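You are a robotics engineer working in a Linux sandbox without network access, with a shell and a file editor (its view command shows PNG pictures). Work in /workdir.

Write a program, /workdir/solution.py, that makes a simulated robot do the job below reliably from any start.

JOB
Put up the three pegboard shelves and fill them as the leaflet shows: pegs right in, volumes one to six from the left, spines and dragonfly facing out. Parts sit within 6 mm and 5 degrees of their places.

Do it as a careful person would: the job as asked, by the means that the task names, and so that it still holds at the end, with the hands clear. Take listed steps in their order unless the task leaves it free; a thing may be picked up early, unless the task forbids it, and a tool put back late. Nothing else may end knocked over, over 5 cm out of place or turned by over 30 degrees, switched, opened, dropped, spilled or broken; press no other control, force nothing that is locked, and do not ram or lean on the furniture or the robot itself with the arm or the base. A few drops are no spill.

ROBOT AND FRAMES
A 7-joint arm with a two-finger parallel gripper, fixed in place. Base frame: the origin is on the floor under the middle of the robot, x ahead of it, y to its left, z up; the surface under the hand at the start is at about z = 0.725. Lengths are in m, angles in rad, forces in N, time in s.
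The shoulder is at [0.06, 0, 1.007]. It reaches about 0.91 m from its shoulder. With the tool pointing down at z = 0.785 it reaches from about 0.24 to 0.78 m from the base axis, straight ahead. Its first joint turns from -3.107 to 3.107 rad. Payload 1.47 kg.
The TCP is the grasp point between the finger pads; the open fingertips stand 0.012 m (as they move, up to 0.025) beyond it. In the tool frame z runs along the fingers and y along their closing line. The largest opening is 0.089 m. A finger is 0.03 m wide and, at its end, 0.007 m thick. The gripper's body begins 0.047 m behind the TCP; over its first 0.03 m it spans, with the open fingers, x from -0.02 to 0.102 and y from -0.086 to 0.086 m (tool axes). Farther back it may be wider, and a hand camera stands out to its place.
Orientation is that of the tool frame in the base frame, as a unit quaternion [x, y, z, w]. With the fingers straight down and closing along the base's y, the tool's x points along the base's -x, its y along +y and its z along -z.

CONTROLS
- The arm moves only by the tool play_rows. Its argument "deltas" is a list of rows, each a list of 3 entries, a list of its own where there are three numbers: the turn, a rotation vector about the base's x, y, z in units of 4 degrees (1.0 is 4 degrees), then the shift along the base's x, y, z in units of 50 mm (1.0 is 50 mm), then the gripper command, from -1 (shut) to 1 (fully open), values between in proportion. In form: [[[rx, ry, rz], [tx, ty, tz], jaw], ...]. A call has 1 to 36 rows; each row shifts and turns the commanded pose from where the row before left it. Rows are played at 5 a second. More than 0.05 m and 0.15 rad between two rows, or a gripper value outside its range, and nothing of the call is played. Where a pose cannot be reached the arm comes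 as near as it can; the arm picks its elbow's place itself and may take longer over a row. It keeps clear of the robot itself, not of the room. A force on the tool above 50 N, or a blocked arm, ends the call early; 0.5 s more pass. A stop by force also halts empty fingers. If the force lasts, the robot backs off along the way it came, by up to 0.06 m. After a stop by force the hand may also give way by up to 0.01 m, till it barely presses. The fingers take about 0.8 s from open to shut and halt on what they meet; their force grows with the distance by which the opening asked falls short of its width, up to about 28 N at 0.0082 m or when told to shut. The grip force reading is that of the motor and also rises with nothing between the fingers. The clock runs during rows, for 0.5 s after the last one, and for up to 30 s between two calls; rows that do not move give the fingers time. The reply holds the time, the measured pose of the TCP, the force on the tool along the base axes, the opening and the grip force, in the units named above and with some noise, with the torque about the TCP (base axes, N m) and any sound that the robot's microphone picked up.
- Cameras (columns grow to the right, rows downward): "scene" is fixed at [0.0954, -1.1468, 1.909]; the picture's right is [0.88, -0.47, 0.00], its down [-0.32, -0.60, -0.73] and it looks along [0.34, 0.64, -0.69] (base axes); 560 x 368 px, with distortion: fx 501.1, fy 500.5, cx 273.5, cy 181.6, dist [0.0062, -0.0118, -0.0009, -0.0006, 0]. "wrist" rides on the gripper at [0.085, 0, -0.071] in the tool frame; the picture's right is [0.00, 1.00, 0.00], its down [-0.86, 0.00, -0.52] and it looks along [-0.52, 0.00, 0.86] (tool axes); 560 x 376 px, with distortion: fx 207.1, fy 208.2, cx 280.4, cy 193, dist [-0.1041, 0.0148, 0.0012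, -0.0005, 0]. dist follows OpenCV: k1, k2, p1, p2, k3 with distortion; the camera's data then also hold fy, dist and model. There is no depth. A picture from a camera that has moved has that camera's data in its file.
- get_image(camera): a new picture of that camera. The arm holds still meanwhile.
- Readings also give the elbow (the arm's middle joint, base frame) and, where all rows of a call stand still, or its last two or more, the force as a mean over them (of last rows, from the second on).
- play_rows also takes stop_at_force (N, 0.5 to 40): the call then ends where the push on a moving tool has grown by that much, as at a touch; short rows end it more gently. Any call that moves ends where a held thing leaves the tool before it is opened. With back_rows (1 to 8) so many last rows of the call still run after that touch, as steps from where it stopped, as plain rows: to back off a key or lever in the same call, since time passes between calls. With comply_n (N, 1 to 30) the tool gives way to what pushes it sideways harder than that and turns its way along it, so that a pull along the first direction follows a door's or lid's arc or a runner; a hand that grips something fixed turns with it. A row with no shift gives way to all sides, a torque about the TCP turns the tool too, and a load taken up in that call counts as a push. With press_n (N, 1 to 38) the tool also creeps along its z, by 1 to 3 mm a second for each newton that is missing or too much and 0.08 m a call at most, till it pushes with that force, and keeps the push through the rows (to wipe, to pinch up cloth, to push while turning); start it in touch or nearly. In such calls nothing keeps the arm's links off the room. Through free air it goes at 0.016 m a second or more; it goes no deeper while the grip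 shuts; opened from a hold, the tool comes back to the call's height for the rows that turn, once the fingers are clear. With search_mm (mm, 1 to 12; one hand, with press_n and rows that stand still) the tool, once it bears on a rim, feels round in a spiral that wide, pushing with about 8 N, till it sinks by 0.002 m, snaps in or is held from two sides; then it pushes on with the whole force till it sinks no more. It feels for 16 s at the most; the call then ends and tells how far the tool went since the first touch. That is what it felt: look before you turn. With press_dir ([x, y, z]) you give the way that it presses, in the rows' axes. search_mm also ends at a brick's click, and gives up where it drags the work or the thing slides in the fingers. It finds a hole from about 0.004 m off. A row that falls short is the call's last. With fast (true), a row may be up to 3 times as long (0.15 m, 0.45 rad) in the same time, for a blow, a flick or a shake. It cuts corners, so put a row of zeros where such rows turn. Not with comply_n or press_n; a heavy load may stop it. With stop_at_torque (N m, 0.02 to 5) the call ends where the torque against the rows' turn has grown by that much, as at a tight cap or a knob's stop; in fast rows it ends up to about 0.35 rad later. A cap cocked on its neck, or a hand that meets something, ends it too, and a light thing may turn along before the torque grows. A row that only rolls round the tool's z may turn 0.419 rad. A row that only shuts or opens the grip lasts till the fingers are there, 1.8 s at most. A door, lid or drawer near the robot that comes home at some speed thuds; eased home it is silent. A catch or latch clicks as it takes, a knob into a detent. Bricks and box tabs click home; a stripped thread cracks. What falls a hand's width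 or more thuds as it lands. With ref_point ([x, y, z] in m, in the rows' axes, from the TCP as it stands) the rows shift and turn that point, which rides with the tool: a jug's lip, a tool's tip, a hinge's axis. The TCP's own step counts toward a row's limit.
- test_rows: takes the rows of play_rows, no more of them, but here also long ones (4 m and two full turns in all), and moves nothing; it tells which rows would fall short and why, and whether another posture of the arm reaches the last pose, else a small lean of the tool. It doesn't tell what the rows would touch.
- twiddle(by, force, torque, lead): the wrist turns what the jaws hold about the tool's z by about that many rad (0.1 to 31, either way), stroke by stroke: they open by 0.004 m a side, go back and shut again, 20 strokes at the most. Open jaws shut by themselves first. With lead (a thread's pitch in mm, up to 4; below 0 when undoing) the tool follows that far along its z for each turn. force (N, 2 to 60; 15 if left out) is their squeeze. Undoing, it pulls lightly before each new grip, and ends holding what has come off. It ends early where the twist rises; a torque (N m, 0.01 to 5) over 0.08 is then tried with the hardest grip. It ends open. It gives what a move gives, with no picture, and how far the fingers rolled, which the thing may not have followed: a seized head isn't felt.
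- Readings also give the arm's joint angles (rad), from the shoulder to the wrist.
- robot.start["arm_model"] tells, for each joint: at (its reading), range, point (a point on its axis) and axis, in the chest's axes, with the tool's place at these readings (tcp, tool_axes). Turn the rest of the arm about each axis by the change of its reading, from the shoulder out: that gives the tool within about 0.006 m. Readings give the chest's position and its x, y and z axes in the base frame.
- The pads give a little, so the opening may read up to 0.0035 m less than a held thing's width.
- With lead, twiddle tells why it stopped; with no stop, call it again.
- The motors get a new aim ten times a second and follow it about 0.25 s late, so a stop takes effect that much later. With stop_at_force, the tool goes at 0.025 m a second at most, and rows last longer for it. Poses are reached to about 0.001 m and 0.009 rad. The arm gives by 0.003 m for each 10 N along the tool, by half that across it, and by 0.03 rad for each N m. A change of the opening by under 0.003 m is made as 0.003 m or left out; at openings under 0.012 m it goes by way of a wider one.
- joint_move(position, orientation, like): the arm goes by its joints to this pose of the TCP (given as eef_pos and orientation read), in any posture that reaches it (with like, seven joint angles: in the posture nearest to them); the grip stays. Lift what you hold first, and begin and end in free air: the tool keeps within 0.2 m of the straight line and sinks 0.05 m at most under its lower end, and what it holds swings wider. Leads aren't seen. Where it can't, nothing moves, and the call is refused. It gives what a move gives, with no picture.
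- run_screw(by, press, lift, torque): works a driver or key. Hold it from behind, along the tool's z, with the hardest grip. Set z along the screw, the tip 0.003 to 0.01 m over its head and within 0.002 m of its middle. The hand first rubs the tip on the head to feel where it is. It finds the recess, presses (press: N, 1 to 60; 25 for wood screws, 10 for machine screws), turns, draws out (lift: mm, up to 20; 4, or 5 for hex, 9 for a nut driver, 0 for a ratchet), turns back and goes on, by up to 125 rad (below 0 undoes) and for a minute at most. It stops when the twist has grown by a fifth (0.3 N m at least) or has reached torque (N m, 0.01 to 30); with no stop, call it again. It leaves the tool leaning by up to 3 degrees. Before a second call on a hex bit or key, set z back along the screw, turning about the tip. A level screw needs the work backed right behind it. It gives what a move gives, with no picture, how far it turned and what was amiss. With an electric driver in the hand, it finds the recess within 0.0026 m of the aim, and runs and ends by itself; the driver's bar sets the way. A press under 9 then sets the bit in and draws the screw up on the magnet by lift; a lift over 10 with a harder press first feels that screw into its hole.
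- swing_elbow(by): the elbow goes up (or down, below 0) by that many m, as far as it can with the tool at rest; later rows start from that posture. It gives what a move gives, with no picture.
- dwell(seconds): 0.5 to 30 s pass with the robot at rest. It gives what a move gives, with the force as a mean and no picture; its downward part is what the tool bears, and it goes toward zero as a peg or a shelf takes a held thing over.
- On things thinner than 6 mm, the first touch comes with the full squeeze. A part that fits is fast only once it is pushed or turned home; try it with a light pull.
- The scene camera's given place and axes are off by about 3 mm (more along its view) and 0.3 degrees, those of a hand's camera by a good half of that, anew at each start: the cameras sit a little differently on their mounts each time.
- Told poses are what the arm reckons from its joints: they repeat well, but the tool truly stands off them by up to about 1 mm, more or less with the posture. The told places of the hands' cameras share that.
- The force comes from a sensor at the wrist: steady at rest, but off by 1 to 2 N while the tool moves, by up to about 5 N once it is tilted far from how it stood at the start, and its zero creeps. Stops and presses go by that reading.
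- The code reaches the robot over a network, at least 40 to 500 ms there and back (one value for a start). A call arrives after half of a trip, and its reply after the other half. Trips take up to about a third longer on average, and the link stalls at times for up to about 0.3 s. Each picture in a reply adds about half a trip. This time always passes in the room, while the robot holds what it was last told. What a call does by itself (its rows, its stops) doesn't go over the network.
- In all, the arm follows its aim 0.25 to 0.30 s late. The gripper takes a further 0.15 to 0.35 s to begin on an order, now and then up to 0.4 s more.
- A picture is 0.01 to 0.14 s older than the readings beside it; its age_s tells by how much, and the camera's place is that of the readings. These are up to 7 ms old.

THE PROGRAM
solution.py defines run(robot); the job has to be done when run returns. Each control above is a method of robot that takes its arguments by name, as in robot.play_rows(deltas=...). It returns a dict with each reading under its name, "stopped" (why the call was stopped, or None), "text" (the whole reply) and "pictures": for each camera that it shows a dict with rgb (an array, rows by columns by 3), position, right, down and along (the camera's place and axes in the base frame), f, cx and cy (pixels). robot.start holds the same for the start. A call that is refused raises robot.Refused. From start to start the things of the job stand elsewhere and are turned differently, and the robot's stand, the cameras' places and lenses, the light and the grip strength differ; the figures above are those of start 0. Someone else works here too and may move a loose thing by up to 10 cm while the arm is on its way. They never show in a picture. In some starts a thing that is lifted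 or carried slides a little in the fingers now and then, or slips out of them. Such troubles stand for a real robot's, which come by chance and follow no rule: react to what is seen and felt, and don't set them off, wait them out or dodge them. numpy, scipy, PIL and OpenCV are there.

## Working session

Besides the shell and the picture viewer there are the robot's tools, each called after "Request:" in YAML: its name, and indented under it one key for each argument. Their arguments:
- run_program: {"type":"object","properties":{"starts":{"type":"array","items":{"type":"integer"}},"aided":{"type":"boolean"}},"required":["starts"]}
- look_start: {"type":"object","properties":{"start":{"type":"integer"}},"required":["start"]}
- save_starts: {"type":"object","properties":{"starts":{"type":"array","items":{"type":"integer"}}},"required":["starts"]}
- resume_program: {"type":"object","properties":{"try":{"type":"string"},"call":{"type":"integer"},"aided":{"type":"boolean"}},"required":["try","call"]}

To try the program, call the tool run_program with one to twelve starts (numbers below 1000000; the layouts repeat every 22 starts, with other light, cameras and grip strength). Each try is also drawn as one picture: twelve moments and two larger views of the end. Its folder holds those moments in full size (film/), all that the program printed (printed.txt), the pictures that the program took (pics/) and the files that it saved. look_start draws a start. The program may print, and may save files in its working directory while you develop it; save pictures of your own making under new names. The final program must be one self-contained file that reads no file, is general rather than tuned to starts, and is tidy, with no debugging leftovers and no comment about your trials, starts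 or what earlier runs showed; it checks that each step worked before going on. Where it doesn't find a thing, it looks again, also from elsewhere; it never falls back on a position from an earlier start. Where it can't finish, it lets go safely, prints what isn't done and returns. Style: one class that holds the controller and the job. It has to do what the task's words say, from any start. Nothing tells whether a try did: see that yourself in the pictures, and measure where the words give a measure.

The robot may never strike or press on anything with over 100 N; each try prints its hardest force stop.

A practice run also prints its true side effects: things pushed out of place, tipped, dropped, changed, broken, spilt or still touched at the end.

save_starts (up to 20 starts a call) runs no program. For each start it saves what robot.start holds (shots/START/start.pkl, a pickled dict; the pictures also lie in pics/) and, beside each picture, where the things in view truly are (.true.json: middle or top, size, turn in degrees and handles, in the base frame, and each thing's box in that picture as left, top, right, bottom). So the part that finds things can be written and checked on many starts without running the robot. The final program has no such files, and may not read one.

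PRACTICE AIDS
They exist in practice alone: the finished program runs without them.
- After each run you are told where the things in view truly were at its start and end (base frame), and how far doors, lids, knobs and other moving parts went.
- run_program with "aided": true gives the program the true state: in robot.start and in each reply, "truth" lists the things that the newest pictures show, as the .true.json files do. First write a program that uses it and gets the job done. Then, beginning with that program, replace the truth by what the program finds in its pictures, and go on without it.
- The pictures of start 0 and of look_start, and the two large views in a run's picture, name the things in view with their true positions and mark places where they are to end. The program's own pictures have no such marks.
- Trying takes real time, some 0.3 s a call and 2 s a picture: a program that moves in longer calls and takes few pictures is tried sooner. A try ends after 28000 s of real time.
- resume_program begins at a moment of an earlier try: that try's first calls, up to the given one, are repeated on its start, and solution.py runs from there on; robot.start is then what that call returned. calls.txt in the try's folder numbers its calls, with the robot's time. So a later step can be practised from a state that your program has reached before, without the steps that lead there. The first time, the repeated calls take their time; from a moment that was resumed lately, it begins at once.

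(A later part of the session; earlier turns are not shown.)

```bash
cd /workdir && ls && wc -l src/*.py
```

```text
build.py
dev.py
fuse0.py
kin.py
leaf_stack.py
leaf_stack2.py
lg.sh
lib_explore.py
meas1.py
meas2.py
meas3.py
mk_grips.py
mk_layouts.py
mont.py
old
pics
plan_all.sh
plan_leaf.py
plan_look.py
plot.py
resume.py
runs
shots
solution.py
src
start0
t_arm.py
t_be.py
t_be2.py
t_cal.py
t_cal2.py
t_dbg.py
t_dbg2.py
t_det.py
t_furn.py
t_grip.py
t_plan.py
tmp
viz.py
   405 src/a_head.py
   350 src/b_init.py
   198 src/c_vision.py
   132 src/d_search.py
   100 src/e_survey.py
   259 src/f_plan.py
   104 src/g_check.py
   159 src/h_handle.py
   118 src/j_job.py
    36 src/y_dev.py
     5 src/z_tail.py
  1866 total
```

```bash
cd /workdir && cat src/a_head.py
```

```text
"""Puts up three pegboard shelves and fills them as the leaflet shows.

Everything is found with the wrist camera by fitting edge models of the parts.
Motions are planned against a world of boxes, and each step is checked by eye
or by touch before the next one begins.

A pose is a 4x4 matrix. A box is a pose whose last row holds its half sizes.
A part's own frame lies at its middle and matches the pegboard's frame when
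the part is in its place: x into the pegboard, y to the left, z up.
"""
import functools
import heapq
import itertools
from types import SimpleNamespace as Record

import cv2
import numpy as np
from scipy.optimize import linear_sum_assignment
from scipy.spatial.transform import Rotation

MM = 0.001
DEG = np.pi / 180
TABLE = 0.725
TABLE_EDGE = -0.618
CELL = 0.002
OPENING = 0.0889
CRUISE = 0.93
PAD = 0.009
LEVER = 0.3
SAG = 2 * DEG
WRIST = 0.275
EASY_REACH = 0.665
FULL_REACH = 0.72
ARM_MARGIN = 0.008
EX, EY, EZ = np.eye(3)


def unit(v):
    return v / (np.linalg.norm(v, axis=-1, keepdims=True) + 1e-12)


def shift(x=0.0, y=0.0, z=0.0):
    T = np.eye(4)
    T[:3, 3] = x if np.ndim(x) else (x, y, z)
    return T


def turn(rotvec):
    T = np.eye(4)
    T[:3, :3] = Rotation.from_rotvec(rotvec).as_matrix()
    return T


def inverse(T):
    out = np.eye(4)
    out[:3, :3] = T[:3, :3].T
    out[:3, 3] = -T[:3, :3].T @ T[:3, 3]
    return out


def twisted(T, twist):
    """The pose shifted by twist[:3] and turned about its origin by twist[3:]."""
    out = turn(twist[3:]) @ T
    out[:3, 3] = T[:3, 3] + twist[:3]
    return out


def twist_between(A, B):
    return np.r_[B[:3, 3] - A[:3, 3], Rotation.from_matrix(B[:3, :3] @ A[:3, :3].T).as_rotvec()]


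def carried(T, points):
    return points @ T[:3, :3].T + T[:3, 3]


def heading(T):
    return np.arctan2(T[1, 0], T[0, 0])


def slant(tilt, yaw=0.0):
    """The tool leaning from straight down toward the yaw, camera on the far side."""
    return turn(EZ * yaw) @ turn(-EY * tilt) @ np.diag([1.0, -1.0, -1.0, 1.0])


def moved(T, x=0.0, y=0.0, z=0.0):
    return shift(x, y, z) @ T


def raised(T, height):
    """The pose, lifted to the height if it is lower."""
    return moved(T, z=max(0.0, height - T[2, 3]))


def boxes_mm(*spans):
    """Boxes from rows of x0, x1, y0, y1, z0, z1 in mm."""
    spans = np.array(spans, float).reshape(-1, 3, 2) * MM
    out = np.tile(np.eye(4), (len(spans), 1, 1))
    out[:, :3, 3] = spans.mean(2)
    out[:, 3, :3] = np.abs(np.diff(spans)[..., 0]) / 2
    return out


def posed(T, boxes):
    """The boxes carried to a pose, or to each of a stack of poses."""
    T = T[..., None, :, :]
    out = np.empty(np.broadcast_shapes(T.shape, boxes.shape))
    out[..., :3, :] = T[..., :3, :3] @ boxes[..., :3, :]
    out[..., :3, 3] += T[..., :3, 3]
    out[..., 3, :] = boxes[..., 3, :]
    return out


def corners(box):
    return carried(box, np.array(list(itertools.product((-1, 1), repeat=3))) * box[3, :3])


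def box_gaps(first, second, far=0.05):
    """For each box of second, its least distance from the boxes of first, up to far."""
    first = first.reshape(-1, 4, 4)
    offset = np.einsum('bji,abj->abi', second[:, :3, :3], first[:, None, :3, 3] - second[:, :3, 3])
    rough = np.linalg.norm(np.maximum(np.abs(offset) - second[:, 3, :3], 0), axis=2)
    a, b = np.nonzero(rough - np.linalg.norm(first[:, 3, :3], axis=1)[:, None] < far)
    t, ha, hb = offset[a, b], first[a, 3, :3], second[b, 3, :3]
    R = second[b, :3, :3].transpose(0, 2, 1) @ first[a, :3, :3]
    A = np.abs(R)
    along_b = np.abs(t) - hb - np.einsum('nij,nj->ni', A, ha)
    along_a = np.abs(np.einsum('nij,ni->nj', R, t)) - ha - np.einsum('nij,ni->nj', A, hb)
    u, v = [1, 2, 0], [2, 0, 1]
    across = (np.abs(t[:, v, None] * R[:, u] - t[:, u, None] * R[:, v])
              - hb[:, u, None] * A[:, v] - hb[:, v, None] * A[:, u]
              - ha[:, None, u] * A[:, :, v] - ha[:, None, v] * A[:, :, u])
    gap = np.where(A < 0.9999, across / np.sqrt(np.maximum(1 - R * R, 1e-6)), -1).max((1, 2), initial=-1)
    for along in (along_a, along_b):
        apart = np.linalg.norm(np.maximum(along, 0), axis=1)
        gap = np.maximum(gap, np.where(apart > 0, apart, along.max(1, initial=-1)))
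    out = np.full(len(second), far)
    np.minimum.at(out, b, gap)
    return out


def hidden(eye, points, boxes):
    """Which of the points lie behind one of the boxes as seen from the eye."""
    origin = np.einsum('bji,bj->bi', boxes[:, :3, :3], eye - boxes[:, :3, 3])[:, None]
    ray = (points - eye) @ boxes[:, :3, :3] + 1e-12
    reach = boxes[:, None, 3, :3] / np.abs(ray)
    enter, leave = (-origin / ray - reach).max(2), (-origin / ray + reach).min(2)
    return ((enter < leave) & (enter < 0.99) & (enter > 0)).any(0)


def edge(a, b, n1, n2, smooth=False, step=6.0):
    """Samples of an edge given in mm: point, direction, two face normals, smoothness."""
    a, b = np.array(a, float), np.array(b, float)
    count = max(1, int(round(np.linalg.norm(b - a) / step)))
    points = a + (np.arange(count)[:, None] + 0.5) / count * (b - a)
    return np.c_[points * MM, np.tile(np.r_[unit(b - a), n1, n2, smooth], (count, 1))]


def outline(points, normal, step=6.0):
    """Edge samples of a closed figure drawn on a face."""
    return np.vstack([edge(a, b, normal, normal, step=step) for a, b in zip(points, np.roll(points, -1, 0))])


def prism(profile, depth, step=6.0):
    """Edge samples of a profile (y, z; anticlockwise) drawn out along x."""
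    ring = np.c_[np.zeros(len(profile)), profile]
    following = np.roll(ring, -1, 0)
    normals = unit(np.cross(following - ring, EX))
    end, parts = EX * depth / 2, []
    for a, b, n, before in zip(ring, following, normals, np.roll(normals, 1, 0)):
        parts.append(edge(a - end, a + end, n, before, n @ before > 0.9, step))
        parts += [edge(a + side * end, b + side * end, n, side * EX, step=step) for side in (-1, 1)]
    return np.vstack(parts)


def cuboid(x, y, z, step=6.0):
    return prism(np.array([(-y, -z), (y, -z), (y, z), (-y, z)]) / 2, x, step)


def lathe(profile, sides=24, step=4.0):
    """Edge samples of a profile (radius, z; from the foot up) turned about z."""
    profile = np.array(profile, float)
    slopes = unit(np.diff(profile, axis=0))
    half, parts = np.pi / sides, []

    def at(angle, radius, z):
        return np.array([radius * np.cos(angle), radius * np.sin(angle), z])

    for angle, k in itertools.product(np.arange(sides) * 2 * half, range(1, len(slopes))):
        (dr0, dz0), (dr, dz) = slopes[k - 1], slopes[k]
        parts.append(edge(at(angle - half, *profile[k]), at(angle + half, *profile[k]),
                          at(angle, dz0, -dr0), at(angle, dz, -dr), dr0 * dr + dz0 * dz > 0.7, 20))
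        if abs(dz) > 0.1:
            parts.append(edge(at(angle, *profile[k]), at(angle, *profile[k + 1]),
                              at(angle - half, dz, -dr), at(angle + half, dz, -dr), True, step))
    return np.vstack(parts)


def circle(radius, count):
    angles = np.arange(count) * 2 * np.pi / count
    return radius * np.c_[np.cos(angles), np.sin(angles)]


def grid_mm(xs, ys, zs):
    return np.array(list(itertools.product(xs, ys, zs)), float) * MM


def part_kind(size, edges, patches, top=None, yaws=(0,), slack=(6, 5), rest=None, height=None, **more):
    """A kind of part, given in mm and degrees.

    patches: surface points and their normal, by name, for colour checks.
    top: height, length and width of the rectangle that it shows from above.
    yaws, slack: the turns to try at a spot, and the range of the fit from each.
    rest, height: its attitude and the height of its middle as it is handed out.
    """
    x, y, z = np.array(size) / 2
    return Record(half=np.array([x, y, z]) * MM, box=boxes_mm((-x, x, -y, y, -z, z)), edges=edges, patches=patches,
                  top=top and np.array(top) * MM, yaws=np.array(yaws) * DEG, slack=(slack[0] * MM, slack[1] * DEG),
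                  rest=np.eye(4) if rest is None else rest, height=(height or z) * MM, **more)


def board_kind(length, groove):
    notch = [(-11, -8), (-6, -3), (6, -3), (11, -8)]
    profile = [(y + dy, z) for y in (-groove, groove) for dy, z in notch]
    profile += [(length / 2, -8), (length / 2, 8), (-length / 2, 8), (-length / 2, -8)]
    return part_kind((105, length, 16), prism(np.array(profile, float), 105, 8),
                     {'body': (grid_mm([-52], range(-60, 61, 15), [2]), -EX)}, top=(111, length, 16), yaws=(0, 180),
                     slack=(6, 2), rest=turn(-EZ * np.pi / 2) @ turn(EY * np.pi / 2), height=58.5, groove=groove * MM)


def book_edges():
    """The covers, which are open at the fore-edge, and the three faces of the page block."""
    covers = cuboid(90, 22, 130, 8)
    parts = [covers[(covers[:, 0] < 0.0449) | (np.abs(covers[:, 4]) < 0.5)]]
    for s in (-1, 1):
        parts += [edge((-42.5, y, 63 * s), (43, y, 63 * s), s * EZ, s * EZ, step=5) for y in (-9, 9)]
        parts += [edge((-42.5, -8, 63 * s), (-42.5, 8, 63 * s), s * EZ, s * EZ, step=2.5),
                  edge((43, -8, 63 * s), (43, 8, 63 * s), s * EZ, EX, step=2),
                  edge((43, 9 * s, -63), (43, 9 * s, 63), EX, EX, step=8)]
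    return np.vstack(parts)


QUARTER = np.linspace(0, np.pi / 2, 15)
CORE = grid_mm((-6, 0, 6), (-6, 0, 6), [0])
KINDS = {
    'peg': part_kind(
        (147, 19, 19), lathe([(0, -73.5), (7.3, -73.5), (9.5, -70), (9.5, 70), (7.3, 73.5), (0, 73.5)],
                             step=8)[:, [2, 0, 1, 5, 3, 4, 8, 6, 7, 11, 9, 10, 12]],
        {'body': (grid_mm(range(-60, 61, 15), [0], [0]), None)}, top=(21, 147, 19), slack=(6, 3), height=21),
    'short board': board_kind(150, 40),
    'long board': board_kind(290, 120),
    'book': part_kind(
        (90, 22, 130),
        book_edges(),
        {'body': (grid_mm(range(-35, 36, 10), (-3, 3), [63]), EZ),
         'left': (grid_mm((-35, -20, 20, 35), [11], (-20, 0, 45, 55)), EY),
         'right': (grid_mm((-35, -20, 20, 35), [-11], (-20, 0, 45, 55)), -EY),
         'spine': (grid_mm([-45], (-4, 0, 4), range(-30, 56, 8)), -EX),
         'pages': (grid_mm([43], (-4, 0, 4), range(-30, 56, 8)), EX)}, top=(128, 86, 19)),
    'bookend': part_kind(
        (48, 40, 80), prism(np.vstack([(-20, -40), np.c_[40 * np.cos(QUARTER) - 20, 80 * np.sin(QUARTER) - 40]]), 48, 5),
        {'body': (np.vstack([CORE * 2 - (0, 0.002, z) for z in (0, 0.02)]), None)},
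        yaws=range(0, 360, 30), slack=(14, 17)),
    'frame': part_kind(
        (22, 68, 88),
        np.vstack([cuboid(22, 68, 88, 5),
                   outline([(-11, -27.5, -37.5), (-11, 27.5, -37.5), (-11, 27.5, 37.5), (-11, -27.5, 37.5)], -EX)]),
        {'body': (grid_mm((-4, 4), range(-24, 25, 12), [44]), EZ),
         'picture': (grid_mm([-11], (-18, -10, 10, 18), (-20, -10, 26, 30)), -EX),
         'back': (grid_mm([11], (-18, -10, 10, 18), (-20, -10, 26, 30)), EX)}, top=(88, 68, 22), yaws=(90, 270)),
    'vase': part_kind(
        (46, 46, 95), lathe([(0, -47.5), (16.5, -47.5), (22.7, -34), (23, -10), (10.7, 22), (10.7, 43), (11.5, 47),
                             (8, 47.5), (0, 0)]),
        {'body': (np.vstack([CORE * 2 - (0, 0, z) for z in (0.01, 0.025)]), None)}, slack=(16, 0)),
    'plant': part_kind(
        (49, 49, 80), lathe([(0, -40), (18.5, -40), (24.7, 10), (0, 10)]),
        {'body': (CORE * 2 - (0, 0, 0.025), None), 'leaves': (CORE + (0, 0, 0.028), None)}, slack=(16, 0)),
}


def grasp(point, tilt, yaw, width, cost):
    """A way to hold a part, given in mm and degrees: the tool's pose in the part's frame."""
    return Record(T=shift(np.array(point) * MM) @ slant(tilt * DEG, yaw * DEG), width=width * MM, cost=cost)


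def lead(tilt):
    """How far, in mm, a finger's foremost corner stands ahead of the TCP."""
    return 24 * np.sin(tilt * DEG) + 15.5 * np.cos(tilt * DEG)


def board_grasps(offsets):
    """Holds by the front edge, with the fingers on the two faces."""
    return [Record(T=shift(x * MM, y * MM) @ turn(EZ * yaw * DEG) @ turn(EY * np.pi / 2) @ turn(EZ * roll * DEG),
                   width=0.016, cost=abs(yaw) / 40 + abs(y) / 25 + cost)
            for x, cost in ((-23, 0), (-37, 1.5)) for y in offsets for yaw in (0, 15, -15, 30, -30) for roll in (90, -90)]


# The holds with which a part can be put in its place.
FINAL_GRASPS = {
    'peg': [grasp((-17, 0, 13), tilt, 0, 19, abs(tilt - 48) / 15) for tilt in (40, 48, 56)],
    'short board': board_grasps([0]),
    'long board': board_grasps([0, -20, 20, -40, 40]),
    'book': [grasp((-15 - lead(tilt), 0, z), tilt, 0, 22, abs(tilt - 25) / 40 + (z - 34) / 15)
             for tilt in (5, 18, 30, 45, 58) for z in (34, 46)],
    'bookend': [grasp((-16 * way, -1, z), tilt, 90 - 90 * way, 39, abs(tilt - 56) / 30 + (z + 6) / 15)
                for way in (1, -1) for tilt in (45, 56, 68) for z in (-6, 4)],
    'frame': [grasp((-5, 0, z), tilt, 0, 68, abs(tilt - 52) / 30 + z / 20) for tilt in (52, 62) for z in (2, 16)],
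    'vase': [grasp((-4, 0, z), tilt, 0, 22, cost) for tilt, z, cost in ((50, 46, 0), (60, 42, 0.3), (72, 38, 0.8),
                                                                        (38, 48, 0.3))],
    'plant': [grasp((-7, 0, z), tilt, 0, 48, cost) for tilt, z, cost in ((55, 0, 0), (65, -2, 0.3), (42, 2, 0.3))],
}
# Where else a part may be pinched: the fingers' closing line, the width along it, and the pads' middle with its cost.
PINCHES = {
    'peg': [(EY, 19, {(0, 0, 0): 0})],
    'short board': [(EZ, 16, {(0, 0, 0): 0, (-25, 0, 0): 0.5, (25, 0, 0): 0.5, (0, -50, 0): 1, (0, 50, 0): 1})],
    'long board': [(EZ, 16, {(x, y, 0): abs(y) / 25 + 0.3 for x in (-20, 20) for y in (-30, 0, 30)})],
    'book': [(EY, 22, {(x, 0, z): abs(x) / 50 + {0: 0, 42: 0.6, 65: 3}[abs(z)]
                       for x in (-26, 0, 26) for z in (-42, 0, 42, 65)})],
    'bookend': [(EX, 48, {(0, -4, -12): 0, (0, -5, 8): 0.7}), (EY, 39, {(0, -1, -14): 0.7, (0, -2, 4): 2})],
    'frame': [(EY, 68, {(0, 0, 0): 0, (0, 0, 22): 0.4, (0, 0, -22): 0.4}),
              (EX, 22, {(0, 0, 0): 0, (0, 0, 22): 0.4, (0, -22, 22): 1, (0, 22, 22): 1})],
    'vase': [(EY, 22, {(0, 0, 34): 0.3}), (EY, 46, {(0, 0, -12): 0.6})],
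    'plant': [(EY, 48, {(0, 0, -4): 0})],
}
# How far, in degrees, the closing fingers may turn a part that cannot be taken square.
TWISTS = {'book': (0, 12, -12, 24, -24), 'bookend': (0, 14, -14), 'frame': (0, 12, -12)}
# Where, in mm from its place, a part is set down when the fingers have no room there; it is then pushed home.
STANDOFFS = {'book': ((-34, 0), (-42, 0)), 'bookend': ((0, -22), (0, -28))}
# By how much the fingers open wider than a part: if there is room, and where there is little.
ROOMS = (0.016, 0.010, 0.006)
# Where, in turn, a peg's tip feels for its hole: to the left and up.
PECKS = np.vstack([(0, 0), circle(2.6, 4)[[3, 1, 0, 2]], circle(5, 10)]) * MM
# Turns about its own z that leave a part looking the same.
SYMMETRY = {'peg': 2, 'short board': 2, 'long board': 2, 'vase': 18, 'plant': 18}
COVERS = np.log([(45, 65, 125), (50, 95, 62), (145, 45, 45), (205, 195, 165), (35, 115, 115), (95, 62, 45)])

# The leaflet, step by step: name, kind, place of the middle in the pegboard's frame (mm), turn (degrees).
LEAFLET = (
    [(f'peg {k + 1}', 'peg', (-37.5, y, z), 0)
     for k, (y, z) in enumerate(((280, 165), (200, 165), (120, 85), (-120, 85), (-200, 245), (-280, 245)))]
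    + [('long board', 'long board', (-53.5, 0, 97.5), 0), ('left board', 'short board', (-53.5, 240, 177.5), 0),
       ('right board', 'short board', (-53.5, -240, 257.5), 0), ('left bookend', 'bookend', (-53, 90, 145.5), 0)]
    + [(f'volume {k + 1}', 'book', (-53, 58 - 23.2 * k, 170.5), 0) for k in range(6)]
    + [('right bookend', 'bookend', (-53, -90, 145.5), 180), ('plant', 'plant', (-53.5, -240, 305.5), 0),
       ('frame', 'frame', (-38, 270, 229.5), 0), ('vase', 'vase', (-58.4, 200, 233), 0)])

HOLE_ROWS = 85 + 80 * np.arange(3)
HOLE_COLUMNS = 80 * np.arange(8) - 280
PEGBOARD_EDGES = np.vstack([outline(np.c_[np.zeros(12), circle(10.2, 12) + (y, z)], -EX)
                            for y in HOLE_COLUMNS for z in HOLE_ROWS])

# The fixed surroundings in the pegboard's frame: the pegboard, its two feet, the wall to its left
# with the window sill, the wall behind it, and the leaflet's easel.
FURNITURE = np.concatenate([
    boxes_mm((0, 40, -320, 320, 0, 331), (-206, 0, 94, 136, 0, 8), (-206, 0, -136, -94, 0, 8),
             (-1500, 400, 494, 700, 0, 1200), (-1500, -375, 412, 500, 135, 195), (130, 400, -1200, 500, 0, 1200)),
    posed(shift(-0.125, 0, 0) @ turn(EY * 37 * DEG), boxes_mm((0, 120, -820, -315, 0, 330)))])
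# The room that parts may take up before they have been seen.
CLUTTER = boxes_mm((-620, 100, -600, 490, 0, 135))
# What holds a peg or a board as it is handed out, in the part's frame.
HOLDERS = {'peg': boxes_mm((-47, -33, -27, 27, -21, -4), (33, 47, -27, 27, -21, -4)),
           'short board': boxes_mm((24, 58.5, -17, 17, -21, 21)), 'long board': boxes_mm((24, 58.5, -80, 80, -21, 21))}
# Flat areas that have not the table's colour: the mat, and the floor beyond the table's front edge.
NOT_TABLE = boxes_mm((-620, 130, -1200, -508, 0, 3), (-1500, -612, -1200, 500, -2, 1))

# The robot's own stand, shoulder and post, and its links as (joint that carries it, joint at its origin,
# joint axes that are its y and z, extent).
OWN_BASE = boxes_mm((-200, 190, -170, 170, 0, 745), (-30, 150, -90, 90, 745, 930), (-150, -65, 125, 215, 745, 1800))
ARM_LINKS = [(3, 3, 3, 4, (-60, 60, -100, 100, -60, 60)), (4, 4, 5, 4, (-52, 52, -52, 52, -330, -130)),
             (4, 4, 5, 4, (-48, 48, -92, 92, -130, 48)), (5, 4, 5, 6, (-122, 45, -48, 48, -70, 45))]
# How far, in m, a way through the air may be drawn up and in toward the robot.
DETOURS = ((0, 0), (0.03, 0.03), (0, 0.08), (0.07, 0.07), (0.03, 0.15), (0.12, 0.04), (0.12, 0.15), (0.2, 0.2))
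HAND_MARGINS = np.array([1.5, 1.5, 2] * 2 + [4] * 8) * MM
CAMERA = np.array([0.085, 0, -0.071])


def hand_boxes(width):
    """The gripper in the tool frame at an opening: six finger boxes, then its body, then the camera."""
    w = width / MM / 2
    tip = np.interp(2 * w, (0, 22, 44, 66, 89), (25, 24.2, 22, 18, 12))
    wide = np.interp(2 * w, (0, 22, 44, 89), (50, 60, 70, 86))
    fingers = [span for s in (-1, 1) for span in (
        (-15.5, 15.5, s * w, s * (w + 7.5), tip - 12, tip),
        (-15.5, 15.5, s * w, s * (w + 13), tip - 42, tip - 12),
        (-12, 12, s * (w + 1), s * (w + 20), -50, tip - 42))]
    return boxes_mm(*fingers, (-9, 9, -wide + 10, wide - 10, -60, -42), (-9, 9, -wide, wide, -88, -55),
                    (-25, 25, -50, 50, -70, -47), (-37, 37, -50, 50, -155, -70), (-60, -37, -18, 18, -122, -84),
                    (-42, 42, -56, 42, -235, -155), (35, 90, -12, 12, -132, -95), (76, 107, -22, 22, -102, -66))


def body_gap(hold, kind):
    """How far the gripper's body stays off the box round the part that it holds."""
    return box_gaps(posed(hold.T, hand_boxes(hold.width)[7:]), KINDS[kind].box)[0]


@functools.lru_cache(maxsize=None)
def grasps(kind, final):
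    """The final holds of a kind, or those and its pinches from all sides, each as deep as the gripper allows."""
    found = [hold for hold in FINAL_GRASPS[kind] if body_gap(hold, kind) > 0.003]
    for line, width, middles in () if final else PINCHES[kind]:
        for middle, angle, roll in itertools.product(middles, np.arange(0, 360, 15) * DEG, (0, np.pi)):
            T = shift(np.array(middle) * MM) @ turn(line * angle) @ turn(np.cross(EY, line) * np.pi / 2) @ turn(EZ * roll)
            holds = (Record(T=T @ shift(z=-PAD - back), width=width * MM, cost=middles[middle] + 15 * back)
                     for back in np.arange(0, 0.021 if middle != (0, 0, 0) or width > 30 else 0.04, 0.004))
            found += itertools.islice((hold for hold in holds if body_gap(hold, kind) > 0.009), 1)
    return found
```

```bash
cd /workdir && cat src/b_init.py
```

```text
class ShelfJob:
    """The arm's controller, the eye and the job itself. A step that fails raises RuntimeError."""

    def __init__(self, robot):
        self.robot = robot
        self.random = np.random.default_rng(0)
        self.mount = np.eye(4)
        self.cast = np.zeros(3)
        self.masks = {}
        self.board = None
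        self.fixed = np.concatenate([boxes_mm((190, 1200, -1500, 800, 600, TABLE / MM)), OWN_BASE])
        self.things = []
        self.stuck = set()
        self.held = None
        self.jaw = 1.0
        self.read_arm(robot.start)
        self.note(robot.start)

    # -------------------------------------------------------------- kinematics

    def read_arm(self, start):
        model = start['arm_model']
        chest = np.eye(4)
        chest[:3] = np.c_[np.transpose(start['chest axes']), start['chest position']]
        self.joints_at, self.limits = np.array(model['at']), np.array(model['range']).T
        self.points = carried(chest, np.array(model['point']))
        self.axes = unit(np.array(model['axis']) @ chest[:3, :3].T)
        self.screws = np.zeros((7, 4, 4))
        self.screws[:, :3, :3] = np.cross(np.eye(3), self.axes[:, None])
        self.screws[:, :3, 3] = np.cross(self.points, self.axes)
        self.tool_at = chest @ shift(model['tcp']) @ turn(
            Rotation.from_matrix(np.transpose(model['tool_axes'])).as_rotvec())
        links = []
        for _, origin, y, z, span in ARM_LINKS:
            frame = shift(self.points[origin])
            frame[:3, :3] = np.c_[np.cross(self.axes[y], self.axes[z]), self.axes[y], self.axes[z]]
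            links.append(posed(frame, boxes_mm(span)))
        self.link_boxes = links

    def chain(self, q):
        """The motion of each link for a stack of postures."""
        angle = (np.atleast_2d(q) - self.joints_at).T[..., None, None]
        steps = (np.eye(4) + np.sin(angle) * self.screws[:, None]
                 + (1 - np.cos(angle)) * (self.screws @ self.screws)[:, None])
        return np.array(list(itertools.accumulate(steps, np.matmul)))

    def tool_of(self, q):
        return self.chain(q)[6] @ self.tool_at

    def jacobian(self, q):
        links = self.chain(q)
        tool = links[6] @ self.tool_at
        axes = np.einsum('jnab,jb->nja', links[..., :3, :3], self.axes)
        points = np.einsum('jnab,jb->nja', links[..., :3, :3], self.points) + links[..., :3, 3].swapaxes(0, 1)
        return tool, np.concatenate([np.cross(axes, tool[:, None, :3, 3] - points), LEVER * axes], 2).swapaxes(1, 2)

    def solve(self, T, q, rounds):
        """Steps a stack of postures toward a tool pose by the least joint motion; tells which got there."""
        for _ in range(rounds + 1):
            tool, J = self.jacobian(q)
            miss = np.c_[T[:3, 3] - tool[:, :3, 3],
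                         LEVER * Rotation.from_matrix(T[:3, :3] @ tool[:, :3, :3].swapaxes(1, 2)).as_rotvec()]
            there = np.linalg.norm(miss, axis=1) < 0.0005
            if there.all():
                break
            step = (J.swapaxes(1, 2) @ np.linalg.solve(J @ J.swapaxes(1, 2) + 1e-4 * np.eye(6), miss[..., None]))[..., 0]
            step *= np.minimum(1, 0.4 / (np.abs(step).max(1, keepdims=True) + 1e-9))
            q = np.clip(q + step, self.limits[0] + 0.04, self.limits[1] - 0.04)
        return q, there

    def strain(self, q):
        """A cost for postures near a joint's end, near a singularity or with the elbow swung far out."""
        room = np.minimum(q - self.limits[0], self.limits[1] - q)
        weakest = np.linalg.svd(self.jacobian(q)[1], compute_uv=False)[:, -1]
        return (6 * np.maximum(0.35 - room, 0).sum(1) + 40 * np.maximum(0.075 - weakest, 0)
                + 0.8 * np.maximum(np.abs(q[:, 2]) - 0.6, 0) + 2 * np.maximum(-0.9 - q[:, 1], 0))

    def arm_boxes(self, q):
        links = self.chain(q)
        return np.concatenate([posed(links[entry[0]], box) for entry, box in zip(ARM_LINKS, self.link_boxes)], 1)

    # ------------------------------------------------------------------ motion

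    def note(self, reply):
        self.T = shift(reply['eef_pos']) @ turn(Rotation.from_quat(reply['orientation']).as_rotvec())
        self.q = np.array(reply['joint angles'], float)
        self.force = np.array(reply['wrist_force'], float)
        self.width = reply['gripper_width']
        self.stopped = reply['stopped']
        self.reply = reply  #D
        return reply

    def row(self, twist=np.zeros(6)):
        return [(twist[3:] / (4 * DEG)).tolist(), (twist[:3] / 0.05).tolist(), self.jaw]

    def play(self, rows, **options):
        self.note(self.robot.play_rows(deltas=rows, **options))
        self.log('play', len(rows), options)  #D
        return not self.stopped

    def glide(self, path, step=0.03, **options):
        """Goes through the tool poses without a halt; false if something stopped the move."""
        poses = self.swept([self.T, *path], step)
        rows = [self.row(twist_between(a, b)) for a, b in zip(poses, poses[1:])]
        return all(self.play(rows[k:k + 36], **options) for k in range(0, len(rows), 36))

    def move(self, *path, **options):
        """Goes from one tool pose to the next in straight lines; false if something stopped the move."""
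        return all(self.glide([goal], **options) for goal in path)

    def arrive(self, T, step=0.03):
        """Moves to a pose in free air and takes out what is left of the error."""
        if not self.move(T, step=step):
            return False
        miss = twist_between(self.T, T)
        return max(np.linalg.norm(miss[:3]), 0.1 * np.linalg.norm(miss[3:])) < 0.0008 or self.move(T)

    def set_jaws(self, width):
        jaw = float(np.clip(2 * width / OPENING - 1, -1, 1))
        if jaw != self.jaw:
            self.jaw = jaw
            self.play([self.row()])
            for _ in range(2):
                if width > 0 and abs(self.width - width) > 0.003:
                    self.play([self.row()] * 2)

    def swing(self, q):
        """A joint move to a posture; false if it was refused or stopped."""
        T = self.tool_of(q)[0]
        try:
            self.note(self.robot.joint_move(position=T[:3, 3].tolist(), like=q.tolist(),
                                            orientation=Rotation.from_matrix(T[:3, :3]).as_quat().tolist()))
        except self.robot.Refused:
            self.log('refused', q.round(2), T[:3, 3].round(3))  #D
            return False
        self.log('swing', 'like', q.round(2), 'off', np.abs(q - self.q).max().round(2))  #D
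        return not self.stopped

    def look(self):
        reply = self.robot.get_image(camera='wrist')
        self.truth = reply.get('truth')  #D
        self.audit()  #D
        return self.view_from(reply['pictures']['wrist'])

    # --------------------------------------------------------------- clearance

    def world(self, *left_out):
        """All boxes but those of the given things, each with its thing's name if that may be set aside."""
        things = [thing for thing in self.things if thing.T is not None and thing is not self.held
                  and not any(thing is other for other in left_out)]
        return Record(boxes=np.concatenate([self.fixed] + [posed(thing.T, thing.shape.box) for thing in things]),
                      owners=[None] * len(self.fixed)
                      + [thing.name if thing.movable and thing.name not in self.stuck else None for thing in things])

    @staticmethod
    def swept(path, step=0.015):
        poses = [path[0]]
        for start, goal in zip(path, path[1:]):
            way = twist_between(start, goal)
            count = int(max(np.linalg.norm(way[:3]), np.linalg.norm(way[3:]) * LEVER) / step) + 1
            poses += [twisted(start, way * (k + 1) / count) for k in range(count)]
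        return np.array(poses)

    @staticmethod
    def judge(boxes, world, need=0.0):
        """What the boxes would touch (None stands for anything fixed), and a cost for near misses."""
        gaps = box_gaps(boxes, world.boxes, np.max(need) + 0.015) - need
        return {world.owners[k] for k in np.nonzero(gaps < 0)[0]}, float((1 - np.maximum(gaps, 0) / 0.015).sum())

    def hand_clash(self, path, width, world):
        hand = hand_boxes(width)
        hand[:, 3, :3] += HAND_MARGINS[:, None]
        return self.judge(posed(self.swept(path), hand), world)

    def airborne(self):
        """The hand and its load as boxes in the tool frame."""
        load = [posed(self.held.grip, self.held.shape.box)] if self.held else []
        return np.concatenate([hand_boxes(self.width)] + load)

    def follow(self, q, path):
        """The postures that rows along a path lead through, for a stack of first postures."""
        trail, fine = [], np.ones(len(q), bool)
        for T in self.swept(path, 0.03):
            before = q
            q, there = self.solve(T, q, 4)
            fine &= there & (np.abs(q - before).max(1) < 0.4)
            trail.append(q)
            if not fine.any():
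                break
        return np.stack(trail, 1), fine

    def trail_cost(self, trail, world):
        touched, near = self.judge(self.arm_boxes(trail), world, ARM_MARGIN)
        return touched, self.strain(trail).max() + 0.3 * near

    def postures(self, path, world, draws=40):
        """Postures at a path's first pose from which rows can follow it, as (blockers, cost, posture)."""
        key = max(path, key=lambda T: np.linalg.norm(carried(T, -0.25 * EZ) - self.points[1]))
        place = next(k for k, T in enumerate(path) if T is key)
        seeds = self.random.uniform([-0.7, -0.3, -0.5, 0.7, -2.9, -1.2, -2.5], [0.7, 0.8, 0.5, 2.0, 2.9, 2.0, 2.5],
                                    (draws, 7))
        seeds[::4, 4] *= 0.2
        seeds[:, 0] += np.arctan2(*(carried(key, -0.2 * EZ) - self.points[0])[1::-1])
        q, there = self.solve(key, np.vstack([self.q, seeds]), 30)
        if not there.any():
            return []
        trail, fine = self.follow(q[there], path[place::-1])
        if not fine.any():
            return []
        trail, fine = self.follow(trail[fine, -1], path)
        trail, found = trail[fine], []
        for each in trail:
            touched, cost = self.trail_cost(each, world)
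            if None not in touched:
                found.append((touched, cost + 0.1 * np.abs(each[0] - self.q).sum(), each[0]))
        return sorted(found, key=lambda entry: 10 * len(entry[0]) + entry[1])

    @staticmethod
    def leeway(boxes, world, wanted):
        """The clearance to keep from each box of the world: as wanted, or less where the boxes are nearer already."""
        gaps = box_gaps(boxes, world.boxes)
        return np.minimum(wanted, np.minimum(0.7 * gaps, gaps - 0.001))

    def joint_line_clear(self, a, b, world, needs):
        line = np.linspace(a, b, int(np.abs(b - a).max() / 0.05) + 2)
        return not (self.judge(posed(self.tool_of(line), self.airborne()), world, needs[0])[0]
                    or self.judge(self.arm_boxes(line), world, needs[1])[0])

    def joint_route(self, goal, world):
        """Postures that lead to the goal by clear straight lines in joint space, or None."""
        ends = np.array([self.q, goal])
        needs = (self.leeway(posed(self.tool_of(ends), self.airborne()), world, 0.025),
                 self.leeway(self.arm_boxes(ends), world, 2 * ARM_MARGIN))
        if self.joint_line_clear(*ends, world, needs):
            return [goal]
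        for count in (1,) * 40 + (2,) * 80:
            share = np.linspace(0, 1, count + 2)[1:-1, None] if count == 1 else np.array([[0.1], [0.9]])
            vias = ends[0] + share * (ends[1] - ends[0]) + self.random.normal(0, 0.2, (count, 7))
            vias[:, 1] -= self.random.uniform(0.1, 0.8)
            vias[:, 3] += self.random.uniform(-0.4, 0.4)
            route = [self.q, *np.clip(vias, self.limits[0] + 0.15, self.limits[1] - 0.15), goal]
            if self.strain(np.array(route[1:-1])).max() < 3 and all(
                    self.joint_line_clear(a, b, world, needs) for a, b in zip(route, route[1:])):
                return route[1:]
        return None

    def next_leg(self, goal):
        """As much of the joint line to the goal as keeps the tool near its own straight line."""
        for share in (1, 0.7, 0.5, 0.35, 0.25):
            end = self.q + share * (goal - self.q)
            places = self.tool_of(np.linspace(self.q, end, 15))[:, :3, 3]
            if (np.linalg.norm(places - np.linspace(places[0], places[-1], 15), axis=1).max() < 0.14
                    and places[:, 2].min() > places[[0, -1], 2].min() - 0.035):
                break
        return end

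    def travel(self, goal, world):
        """Goes to a posture by joint moves; false if no way is found or the way is cut short."""
        for via in self.joint_route(goal, world) or []:
            for _ in range(14):
                leg = self.next_leg(via)
                if not self.swing(leg):
                    return False
                if np.allclose(leg, via):
                    break
        return np.linalg.norm(self.T[:3, 3] - self.tool_of(goal)[0, :3, 3]) < 0.02

    def rows_cost(self, path, world):
        """What it costs the arm to follow a path by rows from its present posture; infinite if it cannot."""
        trail, fine = self.follow(self.q[None], [self.T] + path)
        touched, cost = self.trail_cost(trail[0], world) if fine[0] else (True, 0)
        return np.inf if touched else cost

    def routes(self, A, B, boxes, world):
        """The arcs round the shoulder on which boxes on the tool get clear from one pose to another, lowest first."""
        centre = shift(*self.points[0, :2])
        bearings = [np.arctan2(*(T[:2, 3] - centre[:2, 3])[::-1]) for T in (A, B)]
        start, end = (turn(-EZ * bearing) @ inverse(centre) @ T for bearing, T in zip(bearings, (A, B)))
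        ways = [twist_between(start, end)]
        angle = np.linalg.norm(ways[0][3:])
        if angle > 1.8:
            ways.append(np.r_[ways[0][:3], ways[0][3:] * (1 - 2 * np.pi / angle)])
        need = self.leeway(posed(np.array([A, B]), boxes), world, 0.03)
        count = 2 if np.linalg.norm(twist_between(A, B) * (1, 1, 1, LEVER, LEVER, LEVER)) < 0.15 else 8
        for (up, inward), way in itertools.product(DETOURS, ways):
            shares = np.arange(1, count + 1) / count
            route = [centre @ turn(EZ * np.interp(share, (0, 1), bearings))
                     @ moved(twisted(start, way * share), -inward * bump, 0, up * bump)
                     for share, bump in zip(shares, np.minimum(1, 4 * np.minimum(shares, 1 - shares)))]
            if not self.judge(posed(self.swept([A] + route, 0.025), boxes), world, need)[0]:
                yield route

    def go_by_rows(self, path, around, limit):
        """Goes to a path's first pose by rows, if that is clear and leaves the arm fit for the rest."""
        world, best = self.world(), None
        for route in itertools.islice(self.routes(self.T, path[0], self.airborne(), world), 5):
            cost = max(self.rows_cost(route, world), self.rows_cost(route + path, around))
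            if cost < limit:
                best, limit = route, cost - 0.5
                if cost < 1:
                    break
        if best is None:
            return False
        arrived = self.glide(best, 0.032 if self.held else 0.042)
        self.check_load()
        return arrived and self.rows_cost(path, around) < limit + 2.5

    def go_by_joints(self, path, around):
        """Goes to a path's first pose by joint moves, trying one sort of posture after another."""
        tried = []
        for touched, cost, q in self.postures(path, around, 160):
            if touched or len(tried) > 3 or any(np.abs(q - other).max() < 0.5 for other in tried):
                continue
            tried.append(q)
            arrived = self.travel(q, self.world())
            self.check_load()
            if arrived and self.rows_cost(path, around) < cost + 1.5:
                return True
        return False

    def rise(self, height):
        """Lifts the tool, and draws it in where the arm would be too stretched; false if it cannot."""
        world, inward = self.world(), unit((self.points[1] - self.T[:3, 3]) * (1, 1, 0))
        need = np.minimum(self.leeway(posed(self.T, self.airborne()), world, 0.0), -0.002)
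        for way in (EZ, unit(EZ + 0.5 * inward), unit(EZ + 1.5 * inward), inward):
            goal = moved(self.T, way * height)
            if (not self.judge(posed(self.swept([self.T, goal])[1:], self.airborne()), world, need)[0]
                    and self.rows_cost([goal], world) < 8):
                return self.move(goal, step=0.02)
        return False

    def go_to_start(self, path, thing=None):
        """Brings the tool to a path's first pose, in a posture from which rows can follow the path with the thing.

        A load goes by rows if it can. Joint moves need more room, so where refused they begin and end higher up.
        """
        around, inward = self.world(thing), unit((self.points[1] - path[0][:3, 3]) * (1, 1, 0))
        if self.go_by_rows(path, around, 7 if self.held else 1) or self.go_by_joints(path, around):
            return
        for height, back in ((0.06, 0.02), (0.1, 0.08), (0.16, 0.02), (0.2, 0.1)):
            entry = [moved(path[0], height * EZ + back * inward)] + path
            if self.T[2, 3] < TABLE + 0.4:
                self.rise(0.06)
                self.check_load()
            if self.go_by_rows(path, around, 4):
                return
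            if self.go_by_joints(entry, around) and self.move(path[0]):
                return
        self.check_load()
        raise RuntimeError('the arm found no way there')
```

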